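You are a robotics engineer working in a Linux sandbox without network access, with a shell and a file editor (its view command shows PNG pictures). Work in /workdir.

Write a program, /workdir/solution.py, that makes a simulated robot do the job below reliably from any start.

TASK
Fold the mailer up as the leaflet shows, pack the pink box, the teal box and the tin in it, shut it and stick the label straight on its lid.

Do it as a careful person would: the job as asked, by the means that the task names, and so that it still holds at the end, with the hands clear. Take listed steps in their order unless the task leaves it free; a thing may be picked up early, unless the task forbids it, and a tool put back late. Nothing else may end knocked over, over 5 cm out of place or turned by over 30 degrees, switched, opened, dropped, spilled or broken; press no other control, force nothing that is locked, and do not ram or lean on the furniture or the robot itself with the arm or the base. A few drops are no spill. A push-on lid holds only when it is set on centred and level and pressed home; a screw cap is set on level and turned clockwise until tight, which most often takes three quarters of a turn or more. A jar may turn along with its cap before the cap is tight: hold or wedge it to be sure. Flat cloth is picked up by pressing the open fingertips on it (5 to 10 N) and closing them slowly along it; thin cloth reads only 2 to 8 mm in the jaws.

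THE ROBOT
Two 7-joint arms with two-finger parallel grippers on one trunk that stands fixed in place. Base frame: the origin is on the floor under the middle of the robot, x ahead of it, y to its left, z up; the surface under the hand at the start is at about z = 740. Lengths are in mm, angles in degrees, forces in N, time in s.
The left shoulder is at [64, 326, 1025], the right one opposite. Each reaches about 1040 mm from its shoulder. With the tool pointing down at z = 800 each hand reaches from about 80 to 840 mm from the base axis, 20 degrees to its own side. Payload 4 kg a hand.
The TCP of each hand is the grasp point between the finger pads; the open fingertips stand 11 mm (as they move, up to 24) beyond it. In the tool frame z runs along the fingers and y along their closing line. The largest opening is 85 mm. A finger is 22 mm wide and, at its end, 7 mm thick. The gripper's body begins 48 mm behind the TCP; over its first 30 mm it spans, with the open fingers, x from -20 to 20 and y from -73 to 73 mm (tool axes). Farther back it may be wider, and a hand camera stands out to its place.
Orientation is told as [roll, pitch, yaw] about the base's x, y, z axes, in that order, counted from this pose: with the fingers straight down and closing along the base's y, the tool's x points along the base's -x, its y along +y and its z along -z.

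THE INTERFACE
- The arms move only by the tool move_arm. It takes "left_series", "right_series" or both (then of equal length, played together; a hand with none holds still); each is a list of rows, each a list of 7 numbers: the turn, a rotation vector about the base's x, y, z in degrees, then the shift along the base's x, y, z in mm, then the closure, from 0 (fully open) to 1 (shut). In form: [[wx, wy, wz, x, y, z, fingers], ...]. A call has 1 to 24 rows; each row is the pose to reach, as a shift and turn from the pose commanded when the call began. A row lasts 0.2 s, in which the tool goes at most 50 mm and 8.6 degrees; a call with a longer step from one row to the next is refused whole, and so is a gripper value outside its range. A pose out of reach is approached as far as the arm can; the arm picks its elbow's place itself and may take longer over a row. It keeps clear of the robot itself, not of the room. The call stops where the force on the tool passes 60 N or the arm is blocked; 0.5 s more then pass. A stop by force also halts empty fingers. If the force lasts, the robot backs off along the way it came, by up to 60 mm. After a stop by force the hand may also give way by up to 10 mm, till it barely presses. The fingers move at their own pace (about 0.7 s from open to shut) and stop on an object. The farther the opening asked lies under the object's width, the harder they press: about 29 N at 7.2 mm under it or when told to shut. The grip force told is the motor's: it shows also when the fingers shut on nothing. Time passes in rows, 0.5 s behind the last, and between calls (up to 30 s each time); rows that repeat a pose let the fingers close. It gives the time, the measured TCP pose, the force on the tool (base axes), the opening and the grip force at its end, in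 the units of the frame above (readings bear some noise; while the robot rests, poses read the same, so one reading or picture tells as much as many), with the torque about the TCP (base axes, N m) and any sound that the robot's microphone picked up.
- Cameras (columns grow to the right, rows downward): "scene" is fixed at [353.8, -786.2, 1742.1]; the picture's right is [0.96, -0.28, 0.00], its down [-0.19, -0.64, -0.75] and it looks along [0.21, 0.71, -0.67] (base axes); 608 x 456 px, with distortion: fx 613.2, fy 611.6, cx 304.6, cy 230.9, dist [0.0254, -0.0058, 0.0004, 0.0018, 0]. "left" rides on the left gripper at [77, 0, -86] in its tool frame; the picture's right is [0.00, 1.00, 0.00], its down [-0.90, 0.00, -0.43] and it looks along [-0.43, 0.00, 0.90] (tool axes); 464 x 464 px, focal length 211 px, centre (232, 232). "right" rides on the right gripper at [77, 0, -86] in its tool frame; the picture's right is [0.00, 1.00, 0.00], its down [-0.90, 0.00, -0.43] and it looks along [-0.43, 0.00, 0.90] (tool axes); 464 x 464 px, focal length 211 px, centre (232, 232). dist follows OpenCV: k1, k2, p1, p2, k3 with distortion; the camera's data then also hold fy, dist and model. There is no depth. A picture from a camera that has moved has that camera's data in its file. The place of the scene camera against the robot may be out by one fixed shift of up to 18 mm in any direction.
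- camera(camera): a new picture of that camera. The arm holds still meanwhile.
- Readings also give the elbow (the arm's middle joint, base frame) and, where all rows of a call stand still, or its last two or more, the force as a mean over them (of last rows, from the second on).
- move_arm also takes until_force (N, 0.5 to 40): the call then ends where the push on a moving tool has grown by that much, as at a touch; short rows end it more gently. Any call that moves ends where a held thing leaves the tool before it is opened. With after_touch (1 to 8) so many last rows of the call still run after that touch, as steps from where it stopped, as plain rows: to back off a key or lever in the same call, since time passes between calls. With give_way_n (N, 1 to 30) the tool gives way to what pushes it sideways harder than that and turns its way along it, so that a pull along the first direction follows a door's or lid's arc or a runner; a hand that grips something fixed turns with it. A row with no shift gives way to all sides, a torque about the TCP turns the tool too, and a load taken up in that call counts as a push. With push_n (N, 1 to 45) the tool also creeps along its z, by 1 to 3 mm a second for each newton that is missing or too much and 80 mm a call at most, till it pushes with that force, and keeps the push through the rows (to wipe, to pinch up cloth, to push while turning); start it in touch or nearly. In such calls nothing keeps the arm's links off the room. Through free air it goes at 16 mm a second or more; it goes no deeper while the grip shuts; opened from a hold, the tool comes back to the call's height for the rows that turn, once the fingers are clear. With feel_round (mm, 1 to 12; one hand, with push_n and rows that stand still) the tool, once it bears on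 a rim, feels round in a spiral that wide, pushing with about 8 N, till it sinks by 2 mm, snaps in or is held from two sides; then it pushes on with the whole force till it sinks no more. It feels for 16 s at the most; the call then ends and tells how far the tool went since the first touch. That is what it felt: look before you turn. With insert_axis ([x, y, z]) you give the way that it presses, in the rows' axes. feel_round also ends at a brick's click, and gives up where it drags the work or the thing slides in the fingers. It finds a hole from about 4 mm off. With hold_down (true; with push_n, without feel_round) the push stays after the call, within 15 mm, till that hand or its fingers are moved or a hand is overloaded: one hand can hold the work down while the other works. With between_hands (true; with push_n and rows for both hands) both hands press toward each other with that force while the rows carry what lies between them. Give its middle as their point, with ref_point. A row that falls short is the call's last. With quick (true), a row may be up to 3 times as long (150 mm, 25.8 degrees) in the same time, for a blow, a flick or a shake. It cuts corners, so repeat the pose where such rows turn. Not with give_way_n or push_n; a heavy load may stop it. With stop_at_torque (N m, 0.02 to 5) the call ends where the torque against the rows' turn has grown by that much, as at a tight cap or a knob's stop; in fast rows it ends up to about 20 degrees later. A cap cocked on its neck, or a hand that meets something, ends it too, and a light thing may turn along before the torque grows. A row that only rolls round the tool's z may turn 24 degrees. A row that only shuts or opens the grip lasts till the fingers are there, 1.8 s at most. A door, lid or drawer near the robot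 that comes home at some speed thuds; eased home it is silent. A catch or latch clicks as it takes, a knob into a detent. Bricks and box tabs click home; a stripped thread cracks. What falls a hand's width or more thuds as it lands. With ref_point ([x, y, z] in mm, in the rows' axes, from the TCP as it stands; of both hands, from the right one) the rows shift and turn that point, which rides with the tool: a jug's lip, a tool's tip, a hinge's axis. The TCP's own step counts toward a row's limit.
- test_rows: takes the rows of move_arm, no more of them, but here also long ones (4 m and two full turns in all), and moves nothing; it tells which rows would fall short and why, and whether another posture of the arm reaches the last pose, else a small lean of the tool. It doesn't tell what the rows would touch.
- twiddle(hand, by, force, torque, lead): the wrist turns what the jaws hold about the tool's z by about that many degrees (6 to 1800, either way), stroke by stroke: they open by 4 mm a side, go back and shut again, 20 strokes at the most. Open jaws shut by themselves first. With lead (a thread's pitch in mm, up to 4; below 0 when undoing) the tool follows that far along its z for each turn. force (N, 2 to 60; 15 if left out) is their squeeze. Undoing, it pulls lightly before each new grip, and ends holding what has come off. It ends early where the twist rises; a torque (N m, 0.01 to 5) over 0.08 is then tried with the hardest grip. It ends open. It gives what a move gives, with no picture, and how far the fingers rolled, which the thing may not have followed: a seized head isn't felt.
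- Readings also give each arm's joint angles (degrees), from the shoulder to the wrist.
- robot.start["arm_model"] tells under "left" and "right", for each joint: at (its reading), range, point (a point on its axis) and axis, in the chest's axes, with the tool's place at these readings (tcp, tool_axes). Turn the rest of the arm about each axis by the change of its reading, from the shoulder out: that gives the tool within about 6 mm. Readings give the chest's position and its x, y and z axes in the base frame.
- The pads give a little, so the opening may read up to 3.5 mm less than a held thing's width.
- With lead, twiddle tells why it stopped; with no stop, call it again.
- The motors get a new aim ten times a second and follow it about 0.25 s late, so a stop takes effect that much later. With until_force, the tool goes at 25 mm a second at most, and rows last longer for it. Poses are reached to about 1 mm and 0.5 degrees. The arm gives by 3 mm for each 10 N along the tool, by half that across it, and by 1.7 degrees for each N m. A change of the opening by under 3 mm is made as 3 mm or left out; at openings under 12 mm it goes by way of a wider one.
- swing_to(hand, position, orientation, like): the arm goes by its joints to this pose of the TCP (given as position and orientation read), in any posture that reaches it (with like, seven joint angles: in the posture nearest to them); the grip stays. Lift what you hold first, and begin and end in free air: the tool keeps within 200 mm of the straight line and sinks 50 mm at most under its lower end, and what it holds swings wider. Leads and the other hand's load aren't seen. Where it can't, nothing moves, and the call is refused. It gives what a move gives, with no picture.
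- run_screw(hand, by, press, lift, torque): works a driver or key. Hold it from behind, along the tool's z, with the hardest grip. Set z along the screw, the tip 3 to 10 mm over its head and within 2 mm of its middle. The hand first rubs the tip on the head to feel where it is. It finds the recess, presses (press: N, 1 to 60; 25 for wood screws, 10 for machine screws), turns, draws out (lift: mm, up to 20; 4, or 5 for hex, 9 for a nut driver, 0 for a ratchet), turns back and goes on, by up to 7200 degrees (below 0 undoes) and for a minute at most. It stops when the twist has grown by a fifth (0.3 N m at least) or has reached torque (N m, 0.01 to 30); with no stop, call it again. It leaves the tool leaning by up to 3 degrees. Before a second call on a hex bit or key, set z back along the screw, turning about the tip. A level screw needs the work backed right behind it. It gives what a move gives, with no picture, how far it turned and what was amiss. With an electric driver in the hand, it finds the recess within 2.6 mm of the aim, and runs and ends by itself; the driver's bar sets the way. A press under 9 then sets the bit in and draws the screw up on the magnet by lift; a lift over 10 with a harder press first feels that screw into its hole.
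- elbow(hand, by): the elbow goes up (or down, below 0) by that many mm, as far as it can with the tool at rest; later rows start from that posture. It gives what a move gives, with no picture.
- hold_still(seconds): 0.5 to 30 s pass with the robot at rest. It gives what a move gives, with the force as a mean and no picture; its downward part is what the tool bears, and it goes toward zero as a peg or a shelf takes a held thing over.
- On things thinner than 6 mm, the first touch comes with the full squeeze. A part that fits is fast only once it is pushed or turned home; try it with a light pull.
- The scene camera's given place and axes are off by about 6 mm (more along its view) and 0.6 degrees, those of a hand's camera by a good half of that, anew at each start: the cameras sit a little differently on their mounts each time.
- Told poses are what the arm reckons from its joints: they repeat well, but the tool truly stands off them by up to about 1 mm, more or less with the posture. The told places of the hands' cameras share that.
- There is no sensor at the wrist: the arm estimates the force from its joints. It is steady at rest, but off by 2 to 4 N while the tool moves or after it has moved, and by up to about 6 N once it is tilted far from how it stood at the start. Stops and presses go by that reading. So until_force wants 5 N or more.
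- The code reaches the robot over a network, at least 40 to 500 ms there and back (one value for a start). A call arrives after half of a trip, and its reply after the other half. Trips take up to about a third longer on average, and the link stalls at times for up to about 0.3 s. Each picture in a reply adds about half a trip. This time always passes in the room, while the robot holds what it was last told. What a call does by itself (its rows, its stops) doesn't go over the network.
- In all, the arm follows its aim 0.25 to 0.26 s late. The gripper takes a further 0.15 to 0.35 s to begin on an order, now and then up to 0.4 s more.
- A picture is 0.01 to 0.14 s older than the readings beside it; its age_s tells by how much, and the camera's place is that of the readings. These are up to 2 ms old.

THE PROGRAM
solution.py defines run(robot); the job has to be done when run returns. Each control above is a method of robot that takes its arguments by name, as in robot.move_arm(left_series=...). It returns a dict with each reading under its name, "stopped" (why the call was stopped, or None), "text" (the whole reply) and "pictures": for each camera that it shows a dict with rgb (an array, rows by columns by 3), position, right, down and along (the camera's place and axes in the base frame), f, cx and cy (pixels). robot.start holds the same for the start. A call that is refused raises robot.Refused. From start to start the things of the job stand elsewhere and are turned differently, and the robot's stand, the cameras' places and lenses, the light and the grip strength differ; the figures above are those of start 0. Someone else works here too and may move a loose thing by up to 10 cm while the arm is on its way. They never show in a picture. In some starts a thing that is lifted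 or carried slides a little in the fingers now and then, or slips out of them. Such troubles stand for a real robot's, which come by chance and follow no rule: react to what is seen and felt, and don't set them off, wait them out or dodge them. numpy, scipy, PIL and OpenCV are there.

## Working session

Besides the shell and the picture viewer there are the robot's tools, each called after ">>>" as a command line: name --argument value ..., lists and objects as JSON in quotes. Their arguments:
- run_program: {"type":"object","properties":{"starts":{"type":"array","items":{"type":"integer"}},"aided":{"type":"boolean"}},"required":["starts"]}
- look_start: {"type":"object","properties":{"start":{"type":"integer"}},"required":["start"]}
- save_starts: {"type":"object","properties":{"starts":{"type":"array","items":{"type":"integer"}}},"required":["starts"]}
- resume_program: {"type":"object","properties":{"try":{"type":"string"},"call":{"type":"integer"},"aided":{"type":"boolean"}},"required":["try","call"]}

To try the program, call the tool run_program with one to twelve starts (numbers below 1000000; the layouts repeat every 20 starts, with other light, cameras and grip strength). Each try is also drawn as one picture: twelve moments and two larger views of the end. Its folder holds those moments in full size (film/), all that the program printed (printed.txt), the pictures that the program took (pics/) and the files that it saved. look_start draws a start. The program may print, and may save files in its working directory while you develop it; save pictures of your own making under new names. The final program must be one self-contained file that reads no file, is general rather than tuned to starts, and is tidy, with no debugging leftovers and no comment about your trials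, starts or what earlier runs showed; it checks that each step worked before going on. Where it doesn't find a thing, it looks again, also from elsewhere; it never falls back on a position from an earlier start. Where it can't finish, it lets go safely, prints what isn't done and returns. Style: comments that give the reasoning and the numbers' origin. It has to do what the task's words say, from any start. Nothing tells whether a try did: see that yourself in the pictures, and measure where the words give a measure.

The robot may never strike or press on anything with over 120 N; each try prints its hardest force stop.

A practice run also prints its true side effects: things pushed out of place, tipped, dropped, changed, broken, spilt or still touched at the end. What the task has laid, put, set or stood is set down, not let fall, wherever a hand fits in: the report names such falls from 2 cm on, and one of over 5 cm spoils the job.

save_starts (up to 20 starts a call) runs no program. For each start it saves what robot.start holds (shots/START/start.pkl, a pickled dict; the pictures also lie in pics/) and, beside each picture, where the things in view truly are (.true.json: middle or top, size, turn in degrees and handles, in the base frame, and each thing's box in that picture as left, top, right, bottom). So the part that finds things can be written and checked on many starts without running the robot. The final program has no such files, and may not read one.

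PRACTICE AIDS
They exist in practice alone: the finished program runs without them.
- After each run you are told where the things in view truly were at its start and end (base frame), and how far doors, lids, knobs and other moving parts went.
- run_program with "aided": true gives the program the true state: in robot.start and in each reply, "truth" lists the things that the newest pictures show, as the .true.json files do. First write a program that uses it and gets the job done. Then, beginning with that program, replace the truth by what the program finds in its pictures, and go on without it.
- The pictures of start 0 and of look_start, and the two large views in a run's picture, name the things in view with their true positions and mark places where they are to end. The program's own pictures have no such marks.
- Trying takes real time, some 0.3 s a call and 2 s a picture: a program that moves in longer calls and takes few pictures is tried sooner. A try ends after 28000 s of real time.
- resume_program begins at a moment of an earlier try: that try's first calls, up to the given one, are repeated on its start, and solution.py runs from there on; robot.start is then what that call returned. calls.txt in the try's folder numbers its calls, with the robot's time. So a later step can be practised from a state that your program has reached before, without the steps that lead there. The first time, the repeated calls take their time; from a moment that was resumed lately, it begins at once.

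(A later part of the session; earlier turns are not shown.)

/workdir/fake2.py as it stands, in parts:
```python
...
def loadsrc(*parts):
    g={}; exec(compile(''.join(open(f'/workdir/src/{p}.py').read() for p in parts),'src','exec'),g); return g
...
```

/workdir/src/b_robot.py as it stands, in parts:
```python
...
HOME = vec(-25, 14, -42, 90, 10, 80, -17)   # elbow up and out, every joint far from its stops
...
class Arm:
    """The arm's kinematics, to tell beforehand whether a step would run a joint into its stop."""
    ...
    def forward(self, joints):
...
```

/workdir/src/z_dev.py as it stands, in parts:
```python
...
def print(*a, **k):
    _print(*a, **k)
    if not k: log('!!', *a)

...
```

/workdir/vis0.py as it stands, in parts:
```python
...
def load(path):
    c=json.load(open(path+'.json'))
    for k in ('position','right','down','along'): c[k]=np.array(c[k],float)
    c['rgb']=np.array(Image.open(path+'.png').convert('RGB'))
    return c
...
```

```bash
cd /workdir && cat src/e_move.py src/f_items.py src/g_label.py; cat mk.py; cat fake2.py; cat t6.py
```

```text
# ------------------------------------------------------ making room, moving the blank
#
# Outlines, in the mailer's frame, of what the hands sweep while they fold: below the height
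# of the label feeder, and below that of the things to be packed (with a lane behind the lid).

HANDS_ZONE = prism([(-385, -105), (-385, 105), (-265, 138), (215, 135), (275, 118), (302, 16),
                    (302, -50), (270, -195), (200, -235), (-265, -135)], 0, 1)
LOW_ZONES = [prism(mirrored((275, -130), (275, 130)), 0, 1), prism(mirrored((185, 0), (185, 300)), 0, 1)]
HUB = vec(0, 35, 0)     # middle of the smallest circle round the blank, close to its centre of mass


def rim(solids):
    """Points round what the solids cover of the table, 15 mm apart."""
    contours = cv2.findContours(np.uint8(Map.paint(solids)), cv2.RETR_EXTERNAL, cv2.CHAIN_APPROX_NONE)[0]
    j, i = np.vstack(contours)[::3, 0].T
    return np.c_[Map.XS[i], Map.YS[j], np.full(len(i), TABLE)]


def crowding(table, points):
    """Grows as the points come within 20 mm of an obstacle, and fast once they are in it."""
    return (np.maximum(0, 20 - table.clearance(points)) ** 2).sum(axis=-1)


def work_place(table, state, items, xs, ideal):
    """Where the mailer should lie: clear of obstacles, with few items in the way, near the `ideal`.

    Both arms reach all that they have to with the box between 20 mm right and 100 mm left.
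    """
    square = Frame.on_table(*ideal, SQUARE)
    outline = square.local(rim([square.at(HANDS_ZONE),
                                *mailer_solids({**state, 'x': ideal[0], 'y': ideal[1], 'yaw': SQUARE})]))

    def cost(place):
        box = Frame.on_table(*place, SQUARE)
        taken = Map.paint([box.at(zone) for zone in LOW_ZONES], 35)
        return (crowding(table, box.at(outline)) / 10 + np.abs(np.subtract(place, ideal)) @ (1, 0.2)
                + 8 * sum(Map.holds(taken, item) for item in items.values()))

    x, y = min(product(xs, range(-20, 101, 10)), key=cost)
    return Frame.on_table(x, y, SQUARE)


def route(table, state, goal):
    """Frames that lead the mailer to the goal: straight, or turning it where there is room."""
    box = frame_of(state)
    outline = box.local(rim(mailer_solids(state))) - HUB
    start, turn = np.r_[box.at(HUB)[:2], state['yaw']], wrap(SQUARE - state['yaw'])
    ways = []
    for turn in (turn, turn - 360 * np.sign(turn)):
        end = np.r_[goal.at(HUB)[:2], start[2] + turn]
        ways.append([start, end])
        for x, y in product(np.arange(table.edge + 45, 680, 25), range(-120, 170, 25)):
            ways.append([start, (x, y, start[2]), (x, y, end[2]), end])

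    def stops(keys):
        return np.array(sweep(vec, *np.array(keys) * (1, 1, 3), step=15)) / (1, 1, 3)

    def cost(keys):
        x, y, yaw = stops(keys).T[..., None]
        points = np.stack([x + cos(yaw) * outline[:, 0] - sin(yaw) * outline[:, 1],
                           y + sin(yaw) * outline[:, 0] + cos(yaw) * outline[:, 1]], axis=-1)
        return len(x) + crowding(table, points).sum() / 100

    return [Frame.on_table(*stop).shifted(*-HUB) for stop in stops(min(ways, key=cost))]


def choose_ear(rig, table, state, items, walls, frames):
    """The hand and ear with which the blank gets farthest along the frames, and how many it passes."""
    box = frame_of(state)

    def drawback(choice):
        hand, ear = choice
        end, held = ear.at_end(0, 0).p, ear.holding(0).p
        room = min([table.clearance(end[None])[0]]
                   + [np.hypot(item['x'] - end[0], item['y'] - end[1]) for item in items.values()])
        return (10 * max(0, 60 - room)                                  # for the open finger
                + max(0, 60 + hand.side * (end[1] - held[1]))           # arms should not cross
                - 100 * (state['ear', ear.side, ear.wall] > 30) - 40 * (ear.side == LEFT))

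    choices = sorted([(hand, Ear(box, side, wall, camera)) for hand, side, wall, camera
                      in product(rig.hands.values(), (LEFT, RIGHT), walls, (1, -1))], key=drawback)
    choices = [choice for choice in choices if drawback(choice) < max(100, drawback(choices[0]) + 1)]
    for share in (1, 0.7, 0.4, 0.2):
        count = max(1, round(share * len(frames)))
        for hand, ear in choices:
            poses = [ear._replace(box=frame).pinch(0, 80, slant=90) for frame in [box] + frames[:count]]
            if (hand.best_room(ear.lifting()[::9] + poses) > 8
                    and rig.hands[-hand.side].best_room([ear.holding(0)]) > 8):
                return hand, ear, count
    raise Trouble('no ear of the blank can be reached')


def drag_by_ear(hand, ear, flat, frames):
    """Pressed fingertips would hold the blank to the table as fast as to themselves: it needs a handle."""
    holder = hand.rig.hands[-hand.side]
    way = [ear._replace(box=frame).pinch(0, 80, slant=90) for frame in frames]
    take_ear(hand, ear, flat, 90, way)
    holder.go(*holder.parking())
    hand.go(*way, *[way[-1].opened(44)] * 4, way[-1].opened(44).raised(70))


def drag_by_wall(rig, box, frames):
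    way = [wall_grip(frame, RIGHT, 16) for frame in frames]
    hand = take_front_wall(rig, box, RIGHT, way)
    hand.go(*way)
    leave_front_wall(hand, frames[-1])


# -------------------------------------------------------------------------- packing
#
# The left hand does it, its jaws closing along the box. It leans 12 degrees to the front and
# takes each thing a little before its middle, to keep off the upright lid.

SLOTS = {'pink box': (-46, 19, 8), 'teal box': (46, 19, 8), 'tin': (0, -12, 5)}   # x, y, grip's offset
SKIM = 36   # things travel this high: over the others (24), yet too low to come to harm


def item_grip(frame, lean, offset, z=0, gap=30):
    """On a thing that stands `z` over the frame. Asking for 30 mm gives the full squeeze."""
    return frame.tip((0, -offset, 11 + z), leaning(LEFT, 0, lean), 42).opened(gap)


def grip_frames(table, name, item, others):
    """The frames in which the jaws fit the thing, the best first: room beside it, the arm straight on."""
    shoulder = np.degrees(np.arctan2(item['y'] - 330, item['x'] - 60)) - 90
    yaws = (shoulder + vec(15, -30, 60) if name == 'tin'
            else shoulder + wrap(item['yaw'] - shoulder + vec(0, 90), 180))

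    def drawback(frame):
        fingers = frame.at([(side * 42, y, 0) for side in (LEFT, RIGHT) for y in (-18, 4)])
        room = min([table.clearance(fingers).min() - 12]
                   + [np.linalg.norm(fingers - frame_of(other).origin, axis=1).min() - 32 for other in others])
        return 10 * max(0, -room) + abs(wrap(spin_of(frame.R)[2] - shoulder - 10))

    return sorted([Frame.on_table(item['x'], item['y'], yaw).shifted(0, 0, item['z']) for yaw in yaws],
                  key=drawback)


def carry_item(hand, name, grip, way):
    """Take the thing, carry it along the poses, and set it down at the last one by touch."""
    hand.go(grip.opened(66).backed(32))
    if hand.go(grip.opened(66), until_force=12):
        raise Trouble(f'a finger met something beside the {name}')
    hand.go(*[grip] * 5)
    check_grip(hand, 37, 47, f'the {name}')
    hand.go(*way[:-1], step=40, carrying=True)
    check_grip(hand, 37, 47, f'the {name}')
    if hand.go(way[-1], until_force=12, carrying=True) and hand.aim.p[2] > way[-1].p[2] + 12:
        hand.go(way[-2], *way[:-2][::-1], step=40, carrying=True)
        hand.go(grip, until_force=12, carrying=True)
        raise Trouble(f'the {name} met something on its way down, and was put back')
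    loose = hand.aim.opened(52)
    hand.go(*[loose] * 4, loose.raised(90), step=20)


def free_spot(table, taken, item):
    """The nearest place that is out of the way and in easy reach of the left hand."""
    reach = np.hypot(Map.CELLS[:, 0] - 60, Map.CELLS[:, 1] - 330)
    good = ((table.field.ravel() > 58) & ~taken.ravel() & (Map.CELLS[:, 0] > table.edge + 50)
            & (reach > 370) & (reach < 730) & (Map.CELLS[:, 1] > 150))
    if not good.any():
        raise Trouble('there is no free place on the table')
    spots = Map.CELLS[good]
    return spots[np.linalg.norm(spots - frame_of(item).origin, axis=1).argmin()]


# ------------------------------------------------------------------------ the label
#
# Its frame has x along the lines of print and y toward the feeder. The 20 mm in front of
# the feeder's bar are free to take and bend easily.

FEEDER_TOP = 75.5
LID_TOP = 53
LABEL_PLACE = (19, 1.5, 0)  # the leaflet shows it right of the lid's middle


class LabelGrip(namedtuple('LabelGrip', 'skew camera')):
    """A pinch at the label's left front corner, from where it peels with some 5 N.

    Pulled at its middle it holds with over 20 N, which would tip the feeder.
    """

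    def at(self, frame, height, pitch, gap=0, pulled=0, off=0, ahead=0):
        bend = spin(-X * pitch)
        R = bend @ spin(-Z * self.skew) @ tool(Y, self.camera * X)
        return frame.tip(vec(-31, -10 + ahead, height) + bend @ vec(0, -12 - pulled, off), R, gap)

    def peeling(self, feeder):
        def at(*values, **options):
            return self.at(feeder, FEEDER_TOP, *values, **options)

        return [at(25, 24, off=-2), at(25), *sweep(at, 25, 68, step=5), at(68, pulled=12), at(68, pulled=75)]

    def laying(self, place):
        """The far edge, 40 mm from the bend, touches first and stays put while the rest comes down."""
        def at(z):
            return self.at(place, LID_TOP + z, 30, ahead=40 - np.sqrt(40 ** 2 - min(z, 20) ** 2))

        return [self.at(place, LID_TOP + 100, 68), at(50), at(24), *sweep(at, 24, 5, step=4)]


def choose_label_grip(rig, feeder, place):
    best = (4, None, None)
    for side, skew, camera in [*product([LEFT], (30, 15, 40), (-1, 1)),
                               *product([RIGHT], (15, 0, -15, 30), (1, -1))]:
        hand, grip = rig.hands[side], LabelGrip(skew, camera)
        room = hand.best_room(grip.peeling(feeder) + grip.laying(place), 190)
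        best = max(best, (room, hand, grip), key=lambda choice: choice[0])
        if room >= ROOM:
            break
    if best[1] is None:
        raise Trouble('the label cannot be reached')
    return best[1:]


def peel_label(hand, grip, feeder):
    around, shut, *bend, free, up = grip.peeling(feeder)
    hand.go(around, step=8)
    hand.go(*[shut] * 5)
    hand.go(*bend)
    hand.go(free, step=1.5)
    hand.go(up, step=20)


def label_in_hand(view, place):
    """Where to aim so that the label, as it sits in the fingers over the lid, lands on `place`."""
    tilted = place.shifted(0, 40 - np.sqrt(40 ** 2 - 20 ** 2), LID_TOP + 50).hinged(vec(0, -10, 0), -X * 30)

    def offset(state):
        return Frame((state['x'], state['y'], 0), spin(Z * state['yaw']))

    shape = LABEL._replace(solids=lambda state: [tilted.at(offset(state).at(SHEET))])
    state = search(shape, [view], {'x': 0, 'y': 0, 'yaw': 0},
                   [(name, range(-15, 16, 3)) for name in ('x', 'y', 'yaw') * 2])
    state, quality = fit(shape, [view], state, POSE_DOUBT)
    if quality < 0.4:
        raise Trouble('the label is not in the fingers')
    return Frame(place.at(offset(state).local(np.zeros(3))), place.R @ offset(state).R.T)


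def lay_label(hand, grip, place, shown):
    """Lay it on the lid; the other hand holds it there while the finger under it slides out."""
    presser = hand.rig.hands[-hand.side]

    def pressing(z):
        return shown.tip((22, 16, LID_TOP + 2 + z), leaning(presser.side, 30, -5, presser.side * X))

    presser.reach([pressing(70), pressing(-6)], 190)
    hand.go(*grip.laying(place)[1:], step=5)
    presser.go(pressing(10))
    presser.go(*[pressing(-6)] * 4, step=4)
    loose = grip.at(place, LID_TOP + 5, 30, 10, off=5)
    hand.go(*[loose] * 5, loose.backed(40), step=3)
    hand.go(loose.backed(40).raised(60))
    presser.go(pressing(90))


def press_label(hand, place):
    """Dab it all over, the edge that was held last; rubbing would drag the box along."""
    def at(x, y, z):
        return place.tip((x, y, LID_TOP + z), leaning(hand.side, 0, 0))

    dabs = [at(x * way, y, z) for y, way in ((20, 1), (0, -1), (-20, 1))
            for x in (-28, -9.5, 9.5, 28) for z in (14, 2, -6, -6, 14)]
    hand.reach(dabs[::5], 130)
    hand.go(*dabs, dabs[-1].raised(70))


"""mk.py final | dev [at.pkl first_step] [extra.py]"""
import sys
P=['a_base','b_robot','c_sight','d_fold','e_move','f_items','g_label','h_job']
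s=''.join(open(f'/workdir/src/{p}.py').read().rstrip('\n')+'\n\n\n' for p in P).rstrip('\n')+'\n'
if sys.argv[1]=='dev':
    s+='\n\n'+open('/workdir/src/z_dev.py').read()
    a=sys.argv[2:]
    if a and a[0].endswith('.pkl'):
        order=['survey','lay_out','raise_back_wall','raise_front_wall','close_sides','pack','shut','stick_label']
        s+=f"RESUME={open(a[0],'rb').read()!r}\nSKIP={order[:order.index(a[1])]!r}\n"; a=a[2:]
    else: s+='RESUME=None\n'
    for x in a: s+=open(x).read()
compile(s,'solution','exec'); open('/workdir/solution.py','w').write(s)
"""Kinematic stand-in for the robot: checks row limits and reach only."""
import pickle, numpy as np
from scipy.spatial.transform import Rotation as Rot
def loadsrc(*parts):
    g={}; exec(compile(''.join(open(f'/workdir/src/{p}.py').read() for p in parts),'src','exec'),g); return g
class Refused(Exception): pass
class Fake:
    Refused=Refused
    def __init__(s,g,start=18,q=None):
        s.g_=g; s.start=pickle.load(open(f'/workdir/shots/{start}/start.pkl','rb')); s.A={h:g['Arm'](s.start,h) for h in ('left','right')}
        s.q={h:np.array(s.start[h+'_joint angles'],float) for h in s.A}; s.gap={h:85 for h in s.A}; s.t=0; s.calls=0; s.log=[]; s.swings=[]; s.tag=''
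        if q: s.q.update({h:np.array(v,float) for h,v in q.items()})
        s.P={h:s.A[h].forward(s.q[h])[:2] for h in s.A}; s.start={**s.start,**s.rep()}
    def rep(s,text=''):
        d={'t':s.t,'stopped':None,'text':text,'truth':[],'pictures':{}}
        for h in s.A:
            p,R=s.P[h]; d.update({h+'_position':p.tolist(),h+'_orientation':Rot.from_matrix(R@s.g_['TOOL_DOWN']).as_euler('xyz',degrees=True).tolist(),h+'_contact_force':[0,0,0],h+'_finger_gap':s.gap[h],h+'_grasp_force':0,h+'_joint angles':s.q[h].tolist()})
        s.calls+=1; return d
    def move_arm(s,left_series=None,right_series=None,**kw):
        txt=''
        for h,rows in (('left',left_series),('right',right_series)):
            if not rows: continue
            assert len(rows)<=24; p0,R0=s.P[h]; pp,Rp=p0,R0; A=s.A[h]
            for i,r in enumerate(rows):
                p=p0+r[3:6]; R=Rot.from_rotvec(np.radians(r[:3])).as_matrix()@R0
                rv=Rot.from_matrix(R@Rp.T).as_rotvec(degrees=True); roll=np.linalg.norm(np.cross(rv,Rp[:,2]))<0.05 and np.linalg.norm(p-pp)<0.05
                assert np.linalg.norm(p-pp)<=50 and np.linalg.norm(rv)<=(24 if roll else 8.6) and 0<=r[6]<=1,'row too long'
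                q=A.solve(s.q[h],s.g_['Pose'](p,R,0),25); pp,Rp=p,R
                m=-99 if q is None else min((q-A.low).min(),(A.high-q).min())
                if q is not None: s.q[h]=q
                s.log.append((s.tag,h,p,R,85*(1-r[6]),s.q[h],m))
            s.P[h]=(p,R); s.gap[h]=85*(1-r[6])
        s.t+=0.2*len(left_series or right_series)+0.9; return s.rep(txt)
    def swing_to(s,hand,position,orientation,like=None):
        R=Rot.from_euler('xyz',orientation,degrees=True).as_matrix()@s.g_['TOOL_DOWN']; s.swings.append((s.tag,hand[0],s.q[hand].round().astype(int).tolist(),np.round(like).astype(int).tolist()))
        s.q[hand]=s.A[hand].solve(np.array(like),s.g_['Pose'](np.array(position),R,0),40)
        s.P[hand]=(np.array(position),R); s.t+=7; return s.rep()
    def hold_still(s,seconds): s.t+=seconds; return s.rep()
    def camera(s,camera): s.t+=0.5; return {'pictures':{camera:None},'truth':[]}
import sys,time,numpy as np
from fake2 import *
g=loadsrc('a_base','b_robot','d_fold'); globals().update({k:v for k,v in g.items() if k[0]!='_'})
g['check_grip']=lambda *a:None
def seq(x,y,out,x2=None,verbose=True):
    f=Fake(g); box=Frame.on_table(x,y,-90); q={}
    for s,h in ((-1,'left'),(1,'right')):
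        q[h]=f.A[h].solve(np.r_[-0.5*out,25+0.6*out,-out,95,0,70,0],Pose(vec(480,-s*250,1070),upright(0),0),60)
    f=Fake(g,q=q); rig=Rig(f)
    def look(sides=(-1,1)):
        rig.play({rig.hands[s]:rows_through(rig.hands[s].aim,hop(rig.hands[s].aim,viewpoint(box,s,lean_and_heading(rig.hands[s].aim.R)[1]),235)) for s in sides})
    def do(tag,fn,*a,lk=(-1,1)):
        f.tag=tag
        try: r=fn(rig,box,*a)
        except Trouble as e:
            r=None
            if 'caught' not in str(e): print('   TROUBLE',tag,e)
        if lk: look(lk)
        return r
    look()
    for w in (1,-1):
        do(f'bend{w}',bend_wall,w); do(f'crease{w}',crease_wall,w,67)
    for s in (-1,1):
        h=do(f'take{s}',take_front_wall,-s,lk=(s,)); do(f'ears{s}',fold_ears,s,lk=()); do(f'scoop{s}',scoop_side,s,lk=()); do(f'roll{s}',roll_side,s,lk=()); leave_front_wall(h,box); look()
    if x2: do('slide',slide_box,Frame.on_table(x2,y,-90),lk=()); box=Frame.on_table(x2,y,-90); look()
    do('wings',bend_wings); do('wings2',crease_wings); do('side',hold_side_wall,lk=(1,)); do('tuck',bend_tuck,lk=(1,)); do('shut',shut_lid)
    m={}
    for l in f.log: m[l[0]]=min(m.get(l[0],99),l[6])
    print(x,y,out,'t',round(f.t),'calls',f.calls,'low',{k:round(v) for k,v in m.items() if v<14})
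    for s in f.swings: print('   swing',*s)
    return f
if __name__=='__main__':
    for out in (30,50,70):
        t=time.time(); seq(555,0,out); print(time.time()-t)
    for x,y in ((470,60),(555,110),(555,-70),(590,0)): seq(x,y,50)
```

```bash
cd /workdir && ls runs | tail -5; for s in 18 6 1; do echo "--- $s"; cat runs/053_start$s/log.txt; done
```

```text
052_start15
052_start6
053_start1
053_start18
053_start6
--- 18
   swing left #2
   swing right #3
   swing left #14
   swing right #16
  label #19 673,-331,-74 err 0.6,1.2,0.5
  pink box #19 584,373,-131 err -1.7,1.7,0.2
  teal box #19 775,326,-16 err 0.5,1.2,-0.3
  tin #19 676,306,-158 err -0.3,1.9,-5.1
  survey 630,-2,-86 err -0.7,-0.1,0.1 498.0 [array([-0.1, -2.5, -1.1, -0. ,  0.1, -0.2]), array([ 2.4, -1.4,  8.2,  0.4,  0.2,  0.1])]
== lay_out () #19 t=61
move the tin aside #20
  tin #22 676,306,-158 err 1.3,1.5,-1.0
   grip the tin 43.6
   grip the tin 43.6
  tin #29 679,365,-158 err 0.4,1.6,-3.7
  goal [533.  30.]
  ear left (-1, 1, 1) 7 of 7
drag the mailer #30
   grip the ear 3.2
  look #43 t=123 q=0.75 535,23,-90 err -1.3,0.7,0.3  lbe=44(44)
== raise_back_wall () #43 t=123
bend the back wall up #43
!! While trying to bend the back wall up: the left arm cannot reach
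  look #54 t=141 q=0.75 535,23,-90 err -0.8,1.2,0.3  bw=-0(0?) lbe=45(44)
bend the back wall up #54
!! While trying to bend the back wall up: the left arm cannot reach
  look #65 t=158 q=0.72 535,23,-90 err -0.8,1.2,0.3  bw=-0(0?) lbe=45(44)
bend the back wall up #65
!! While trying to bend the back wall up: the left arm cannot reach
  look #76 t=175 q=0.76 533,23,-90 err -0.3,1.6,0.1  bw=-0(0?) lbe=45(44)
!! Stopped: could not bend the back wall up. Not done: raise the back wall, raise the front wall, close the sides, pack the things, shut the lid, stick the label on.
end 83 186.7
--- 6
   swing left #2
   swing right #3
   swing left #14
   swing right #16
  label #19 730,-201,-99 err 0.9,2.6,0.1
  pink box #19 662,356,-25 err -0.9,-0.5,-0.0
  teal box #19 792,213,173 err -0.0,0.7,1.0
  tin #19 535,251,46 err 0.6,-1.3,-25.2
  survey 663,52,107 err 0.3,0.5,0.3 453.0 [array([-0. , -2.1,  2.1, -0.1,  0. ,  0.1]), array([-1.4, -3.4,  5.3,  0. ,  0.1,  0.2])]
== lay_out () #19 t=58
move the teal box aside #20
   swing left #22
  teal box #24 792,213,173 err -0.4,0.1,1.3
   grip the teal box 41.6
   grip the teal box 41.6
  teal box #31 785,274,174 err 0.2,-0.0,0.9
move the tin aside #32
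  tin #34 535,251,46 err 1.1,-0.9,44.3
   grip the tin 44.0
   grip the tin 44.0
  tin #41 533,365,46 err 1.1,0.2,-25.2
  goal [518.  30.]
  ear right (-1, 1, 1) 7 of 33
drag the mailer #42
   swing right #46
   grip the ear 3.2
   stop #54 None ['right hand out of reach, approached as far as the arm can: row 3 (row 3: joint 4 at its end (1 is at the shoulder); short by 28.0 mm and 0.0 degrees)']
!! Stopped: a pose was out of reach. Not done: lay the blank out, raise the back wall, raise the front wall, close the sides, pack the things, shut the lid, stick the label on.
   stop #59 None ['right hand out of reach, approached as far as the arm can: row 1 (row 1: joint 4 at its end (1 is at the shoulder); short by 9.0 mm and 0.0 degrees)']
   stop #60 None ['right hand out of reach, approached as far as the arm can: row 1 (row 1: joint 4 at its end (1 is at the shoulder); short by 8.0 mm and 0.0 degrees)']
end 61 168.9
--- 1
   swing left #2
   swing right #3
   swing left #14
   swing right #16
  label #19 570,-342,-90 err 2.1,1.1,0.2
  pink box #19 531,247,-129 err -0.4,-1.3,-0.2
  teal box #19 380,207,8 err 0.1,-0.5,-0.1
  tin #19 755,283,-36 err 0.8,-0.4,35.9
  survey 535,-51,49 err 0.4,0.0,-0.0 303.0 [array([ 1.6,  1.1,  2.2,  0.2, -0.2,  0.2]), array([ 2.5, -1. , -3.1, -0.3,  0.1,  0.5])]
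== lay_out () #19 t=54
move the pink box aside #20
   swing left #24
   swing right #26
  pink box #29 531,247,-129 err -0.8,-1.1,-1.2
   grip the pink box 41.6
   grip the pink box 41.6
  pink box #36 530,375,-130 err 0.3,-1.0,1.0
move the teal box aside #37
   swing left #39
  teal box #41 380,207,8 err -1.0,-1.0,-0.8
   grip the teal box 41.6
   grip the teal box 41.6
  teal box #48 431,375,7 err -1.4,-1.6,-0.3
  goal [470.  40.]
  ear right (-1, 1, 1) 34 of 34
drag the mailer #49
   grip the ear 3.2
   stop #60 None ['right hand out of reach, approached as far as the arm can: row 2 (row 2: joint 4 at its end (1 is at the shoulder); short by 30.0 mm and 0.0 degrees)']
!! Stopped: a pose was out of reach. Not done: lay the blank out, raise the back wall, raise the front wall, close the sides, pack the things, shut the lid, stick the label on.
   stop #65 None ['right hand out of reach, approached as far as the arm can: row 1 (row 1: joint 4 at its end (1 is at the shoulder); short by 12.0 mm and 0.0 degrees)']
   stop #66 None ['right hand out of reach, approached as far as the arm can: row 1 (row 1: joint 4 at its end (1 is at the shoulder); short by 14.0 mm and 0.0 degrees)']
   stop #67 None ['right hand out of reach, approached as far as the arm can: row 1 (row 1: joint 4 at its end (1 is at the shoulder); short by 20.0 mm and 0.0 degrees)']
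end 67 189.3
```

```bash
cd /workdir && cat t16.py; cat vt.py; ls runs | tr '\n' ' ' | tail -c 1500
```

```text
from vt import *
import fake2
G=loadsrc('a_base','b_robot','c_sight','d_fold','e_move','f_items','g_label','h_job'); globals().update({k:v for k,v in G.items() if k[0]!='_'})
ims=[]
for r in sys.argv[1:]:
    S,hs=loadrun(r); V=[View(s['pic'],hs[s['cam']]) for s in S if s['tag'] in ('start','far','calib')]
    f=fake2.Fake(G,int(r.split('start')[1]),q={'left':HOME,'right':HOME}); job=Job(f)
    job.state,q=fit(MAILER,V,Map.blank(V),POSE_DOUBT,list(hs.values())); job.items={n:job.find_item(n,V) for n in ITEMS}; job.label=job.find_label(V)
    job.table=T=Map(V,mailer_solids(job.state)+job.item_solids()); t=time.time()
    B=work_place(T,{**job.state,'back':90},job.items,np.arange(max(545,T.edge+55),585,10),(565,30)); A=work_place(T,job.state,job.items,np.arange(max(470,T.edge+35),541,10),(520,B.origin[1])); t1=time.time()
    fr=route(T,job.state,A); t2=time.time(); h,ear,c=choose_ear(job.rig,T,job.state,job.items,(1,-1),fr); t3=time.time()
    hl,gl=choose_label_grip(job.rig,frame_of(job.label),B.shifted(19,1.5,0))
    print(r,T.edge,A.origin[:2],B.origin[:2],len(fr),h.name,ear[1:],c,hl.name,gl,np.round([t1-t,t2-t1,t3-t2,time.time()-t3],1))
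    im=np.clip(128+T.field*4,0,255).astype(np.uint8); im=np.dstack([im]*3); im[T.field<0,0]=200
    own=[job.box.local(s) for s in mailer_solids(job.state)]
    im[Map.paint([F.at(s) for F in fr for s in own]),2]//=2; im[Map.paint(mailer_solids(job.state)+job.item_solids()),1]//=2; im[Map.paint([B.at(HANDS_ZONE)]),0]//=2
    ims.append(cv2.resize(im[::-1,::-1],None,fx=2,fy=2,interpolation=0))
save(ims,3)
import pickle,time,sys,numpy as np,cv2
from fake2 import loadsrc
G=loadsrc('a_base','b_robot','c_sight','d_fold'); globals().update({k:v for k,v in G.items() if k[0]!='_'})
class H:
    def __init__(s,n): s.name=n; s.mount=np.zeros(6)
NAMES={'front wall':'front','back wall':'back','lid':'lid','tuck flap':'tuck'}
for sn,s in (('left',-1),('right',1)):
    NAMES.update({f'{sn} front ear':('ear',s,-1),f'{sn} back ear':('ear',s,1),f'{sn} lid wing':('wing',s),f'{sn} outer wall':('outer',s),f'{sn} wall top':('top',s),f'{sn} inner wall':('inner',s)})
def tstate(T):
    t=T['mailer']; st={'x':t['centre'][0],'y':t['centre'][1],'yaw':t['yaw']}
    for n,k in NAMES.items(): st[k]=T.get('mailer '+n,{}).get('now',0)
    return st
def loadrun(r):
    S=pickle.load(open(f'/workdir/runs/{r}/shots.pkl','rb')); hs={n:H(n) for n in ('left','right')}
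    return S,hs
PAL={'table':(0,120,0),'card':(200,150,80),'grey':(128,128,128),'pink box':(255,100,180),'teal box':(0,200,220),'tin':(255,255,0),'label':(255,255,255)}
def show(v,rgb=None,solids=(),rows=640):
    im=np.zeros((*v.size,3),np.uint8)
    if rgb is None:
        for k,c in PAL.items(): im[v.masks[k]]=c
    else: im=cv2.resize(rgb,None,fx=2,fy=2)
    for so in solids:
        a,b,t=v.outline(so); C=np.vstack(so)
        for p in v.project(C[a]*(1-t)+C[b]*t): cv2.circle(im,(int(round(p[0]*16)),int(round(p[1]*16))),16,(255,0,0),-1,cv2.LINE_AA,4)
    return im[:rows]
def save(ims,cols,scale=1,name='v/m1.png'):
    ims=list(ims)+[np.zeros_like(ims[0])]*(-len(ims)%cols)
    im=np.vstack([np.hstack(ims[i:i+cols]) for i in range(0,len(ims),cols)])
    cv2.imwrite('/workdir/'+name,cv2.resize(im,None,fx=scale,fy=scale,interpolation=cv2.INTER_AREA)[...,::-1])
002_start0 003_start0 004_start0 005_start18 006_start18 007_start18 008_start18 009_start18 010_start18 011_start18 012_start18 013_start18 014_start18 015_start18 016_start18 017_start18 018_start9 019_start18 020_start18 021_start18 022_start18 023_start18 024_start18 025_start18 026_start18 027_start18 028_start18 029_start18 030_start18 031_start18 032_start18 033_start18 034_start18 035_start18 036_start18 037_start18 038_start18 039_start18 040_start18 041_start18 042_start18 043_start18 044_start18 045_start18 046_start18 047_start18 048_start18 049_start18 050_start18 051_start18 052_start1 052_start15 052_start6 053_start1 053_start18 053_start6 
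```

```bash
cd /workdir && cat > t17.py <<'EOF'
from fake2 import *
g=loadsrc('a_base','b_robot'); globals().update({k:v for k,v in g.items() if k[0]!='_'})
for st in (0,1,6,18):
    s=pickle.load(open(f'shots/{st}/start.pkl','rb')); A=Arm(s,'right'); print(s['chest position'],A.points[1].round())
print(A.low,A.high)
for q4 in (10,15,20,24,30,35,40,50,130,140):
    q=HOME.copy(); q[3]=q4; p,R,pts,ax=A.forward(q); print(q4,np.linalg.norm(p-310*R[:,2]-A.points[1]).round())
EOF
python3 t17.py; grep -n "and_away\|hop(" src/*.py | cut -c1-170
```

```text
[0.1, -0.1, 1024.9] [  62. -335. 1025.]
[0.1, -0.1, 1024.6] [  59. -335. 1025.]
[-0.0, 0.0, 1024.9] [  60. -335. 1025.]
[-0.0, -0.1, 1024.9] [  60. -336. 1025.]
[-175. -126. -175.   12. -175. -117. -175.] [175. 126. 175. 145. 175. 117. 175.]
10 731.0
15 728.0
20 723.0
24 718.0
30 709.0
35 700.0
40 689.0
50 665.0
130 321.0
140 266.0
src/a_base.py:187:def hop(start, goal, height, back=0, long_way=False):
src/b_robot.py:98:            way = hop(self.aim, poses[0], height, back, long_way)
src/b_robot.py:135:        way = hop(station, poses[0], height, back) + poses[1:]
src/b_robot.py:159:        return hop(self.aim, Pose(vec(470, -self.side * 360, TABLE + 300), upright(heading), 60), CLEAR)
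src/d_fold.py:16:def and_away(box, side, poses):
src/d_fold.py:18:    return poses + hop(poses[-1], viewpoint(box, side, lean_and_heading(poses[-1].R)[1]), CLEAR)
src/d_fold.py:59:        regrip = hop(lift[-1], around, 70, back=35)
src/d_fold.py:78:    take_ear(left, ear, flat, 68, and_away(box, LEFT, rise + over + leave))
src/d_fold.py:121:    left.reach(and_away(box, LEFT, [hold(10), hold(10).backed(back)]), back=back)
src/d_fold.py:123:    right.reach(and_away(box, RIGHT, swept + down + up))
src/d_fold.py:137:    hand.reach(and_away(box, side, [wall_grip(box, side, 70, 30), wall_grip(box, side, 16, 30), *then]))
src/d_fold.py:167:        hand.reach(and_away(box, side, [behind] + inward + [rolling(box, side, 61, 23, 0)]),
src/d_fold.py:213:    hand.reach(and_away(box, side, [rolling(box, side, 200, 46, 25)] + up + over), 130)
src/d_fold.py:235:        hand.reach(and_away(box, side, [on_wing(side, 0, 34)] + swung(side, 0, 132, 68)), back=50)
src/d_fold.py:250:        hand.reach(and_away(box, side, [astride(side, 130, 28), astride(side, 68, 28)]), back=40)
src/d_fold.py:266:    hand.reach(and_away(box, side, [on_side_wall(box, side, 8)]), back=60)
src/d_fold.py:280:    hand.reach(and_away(box, RIGHT, [on_tuck(0, 34)] + bend + unbend), 250, back=50)
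src/d_fold.py:310:    hand.reach(and_away(box, RIGHT, down + swing + let_in), 250)
```

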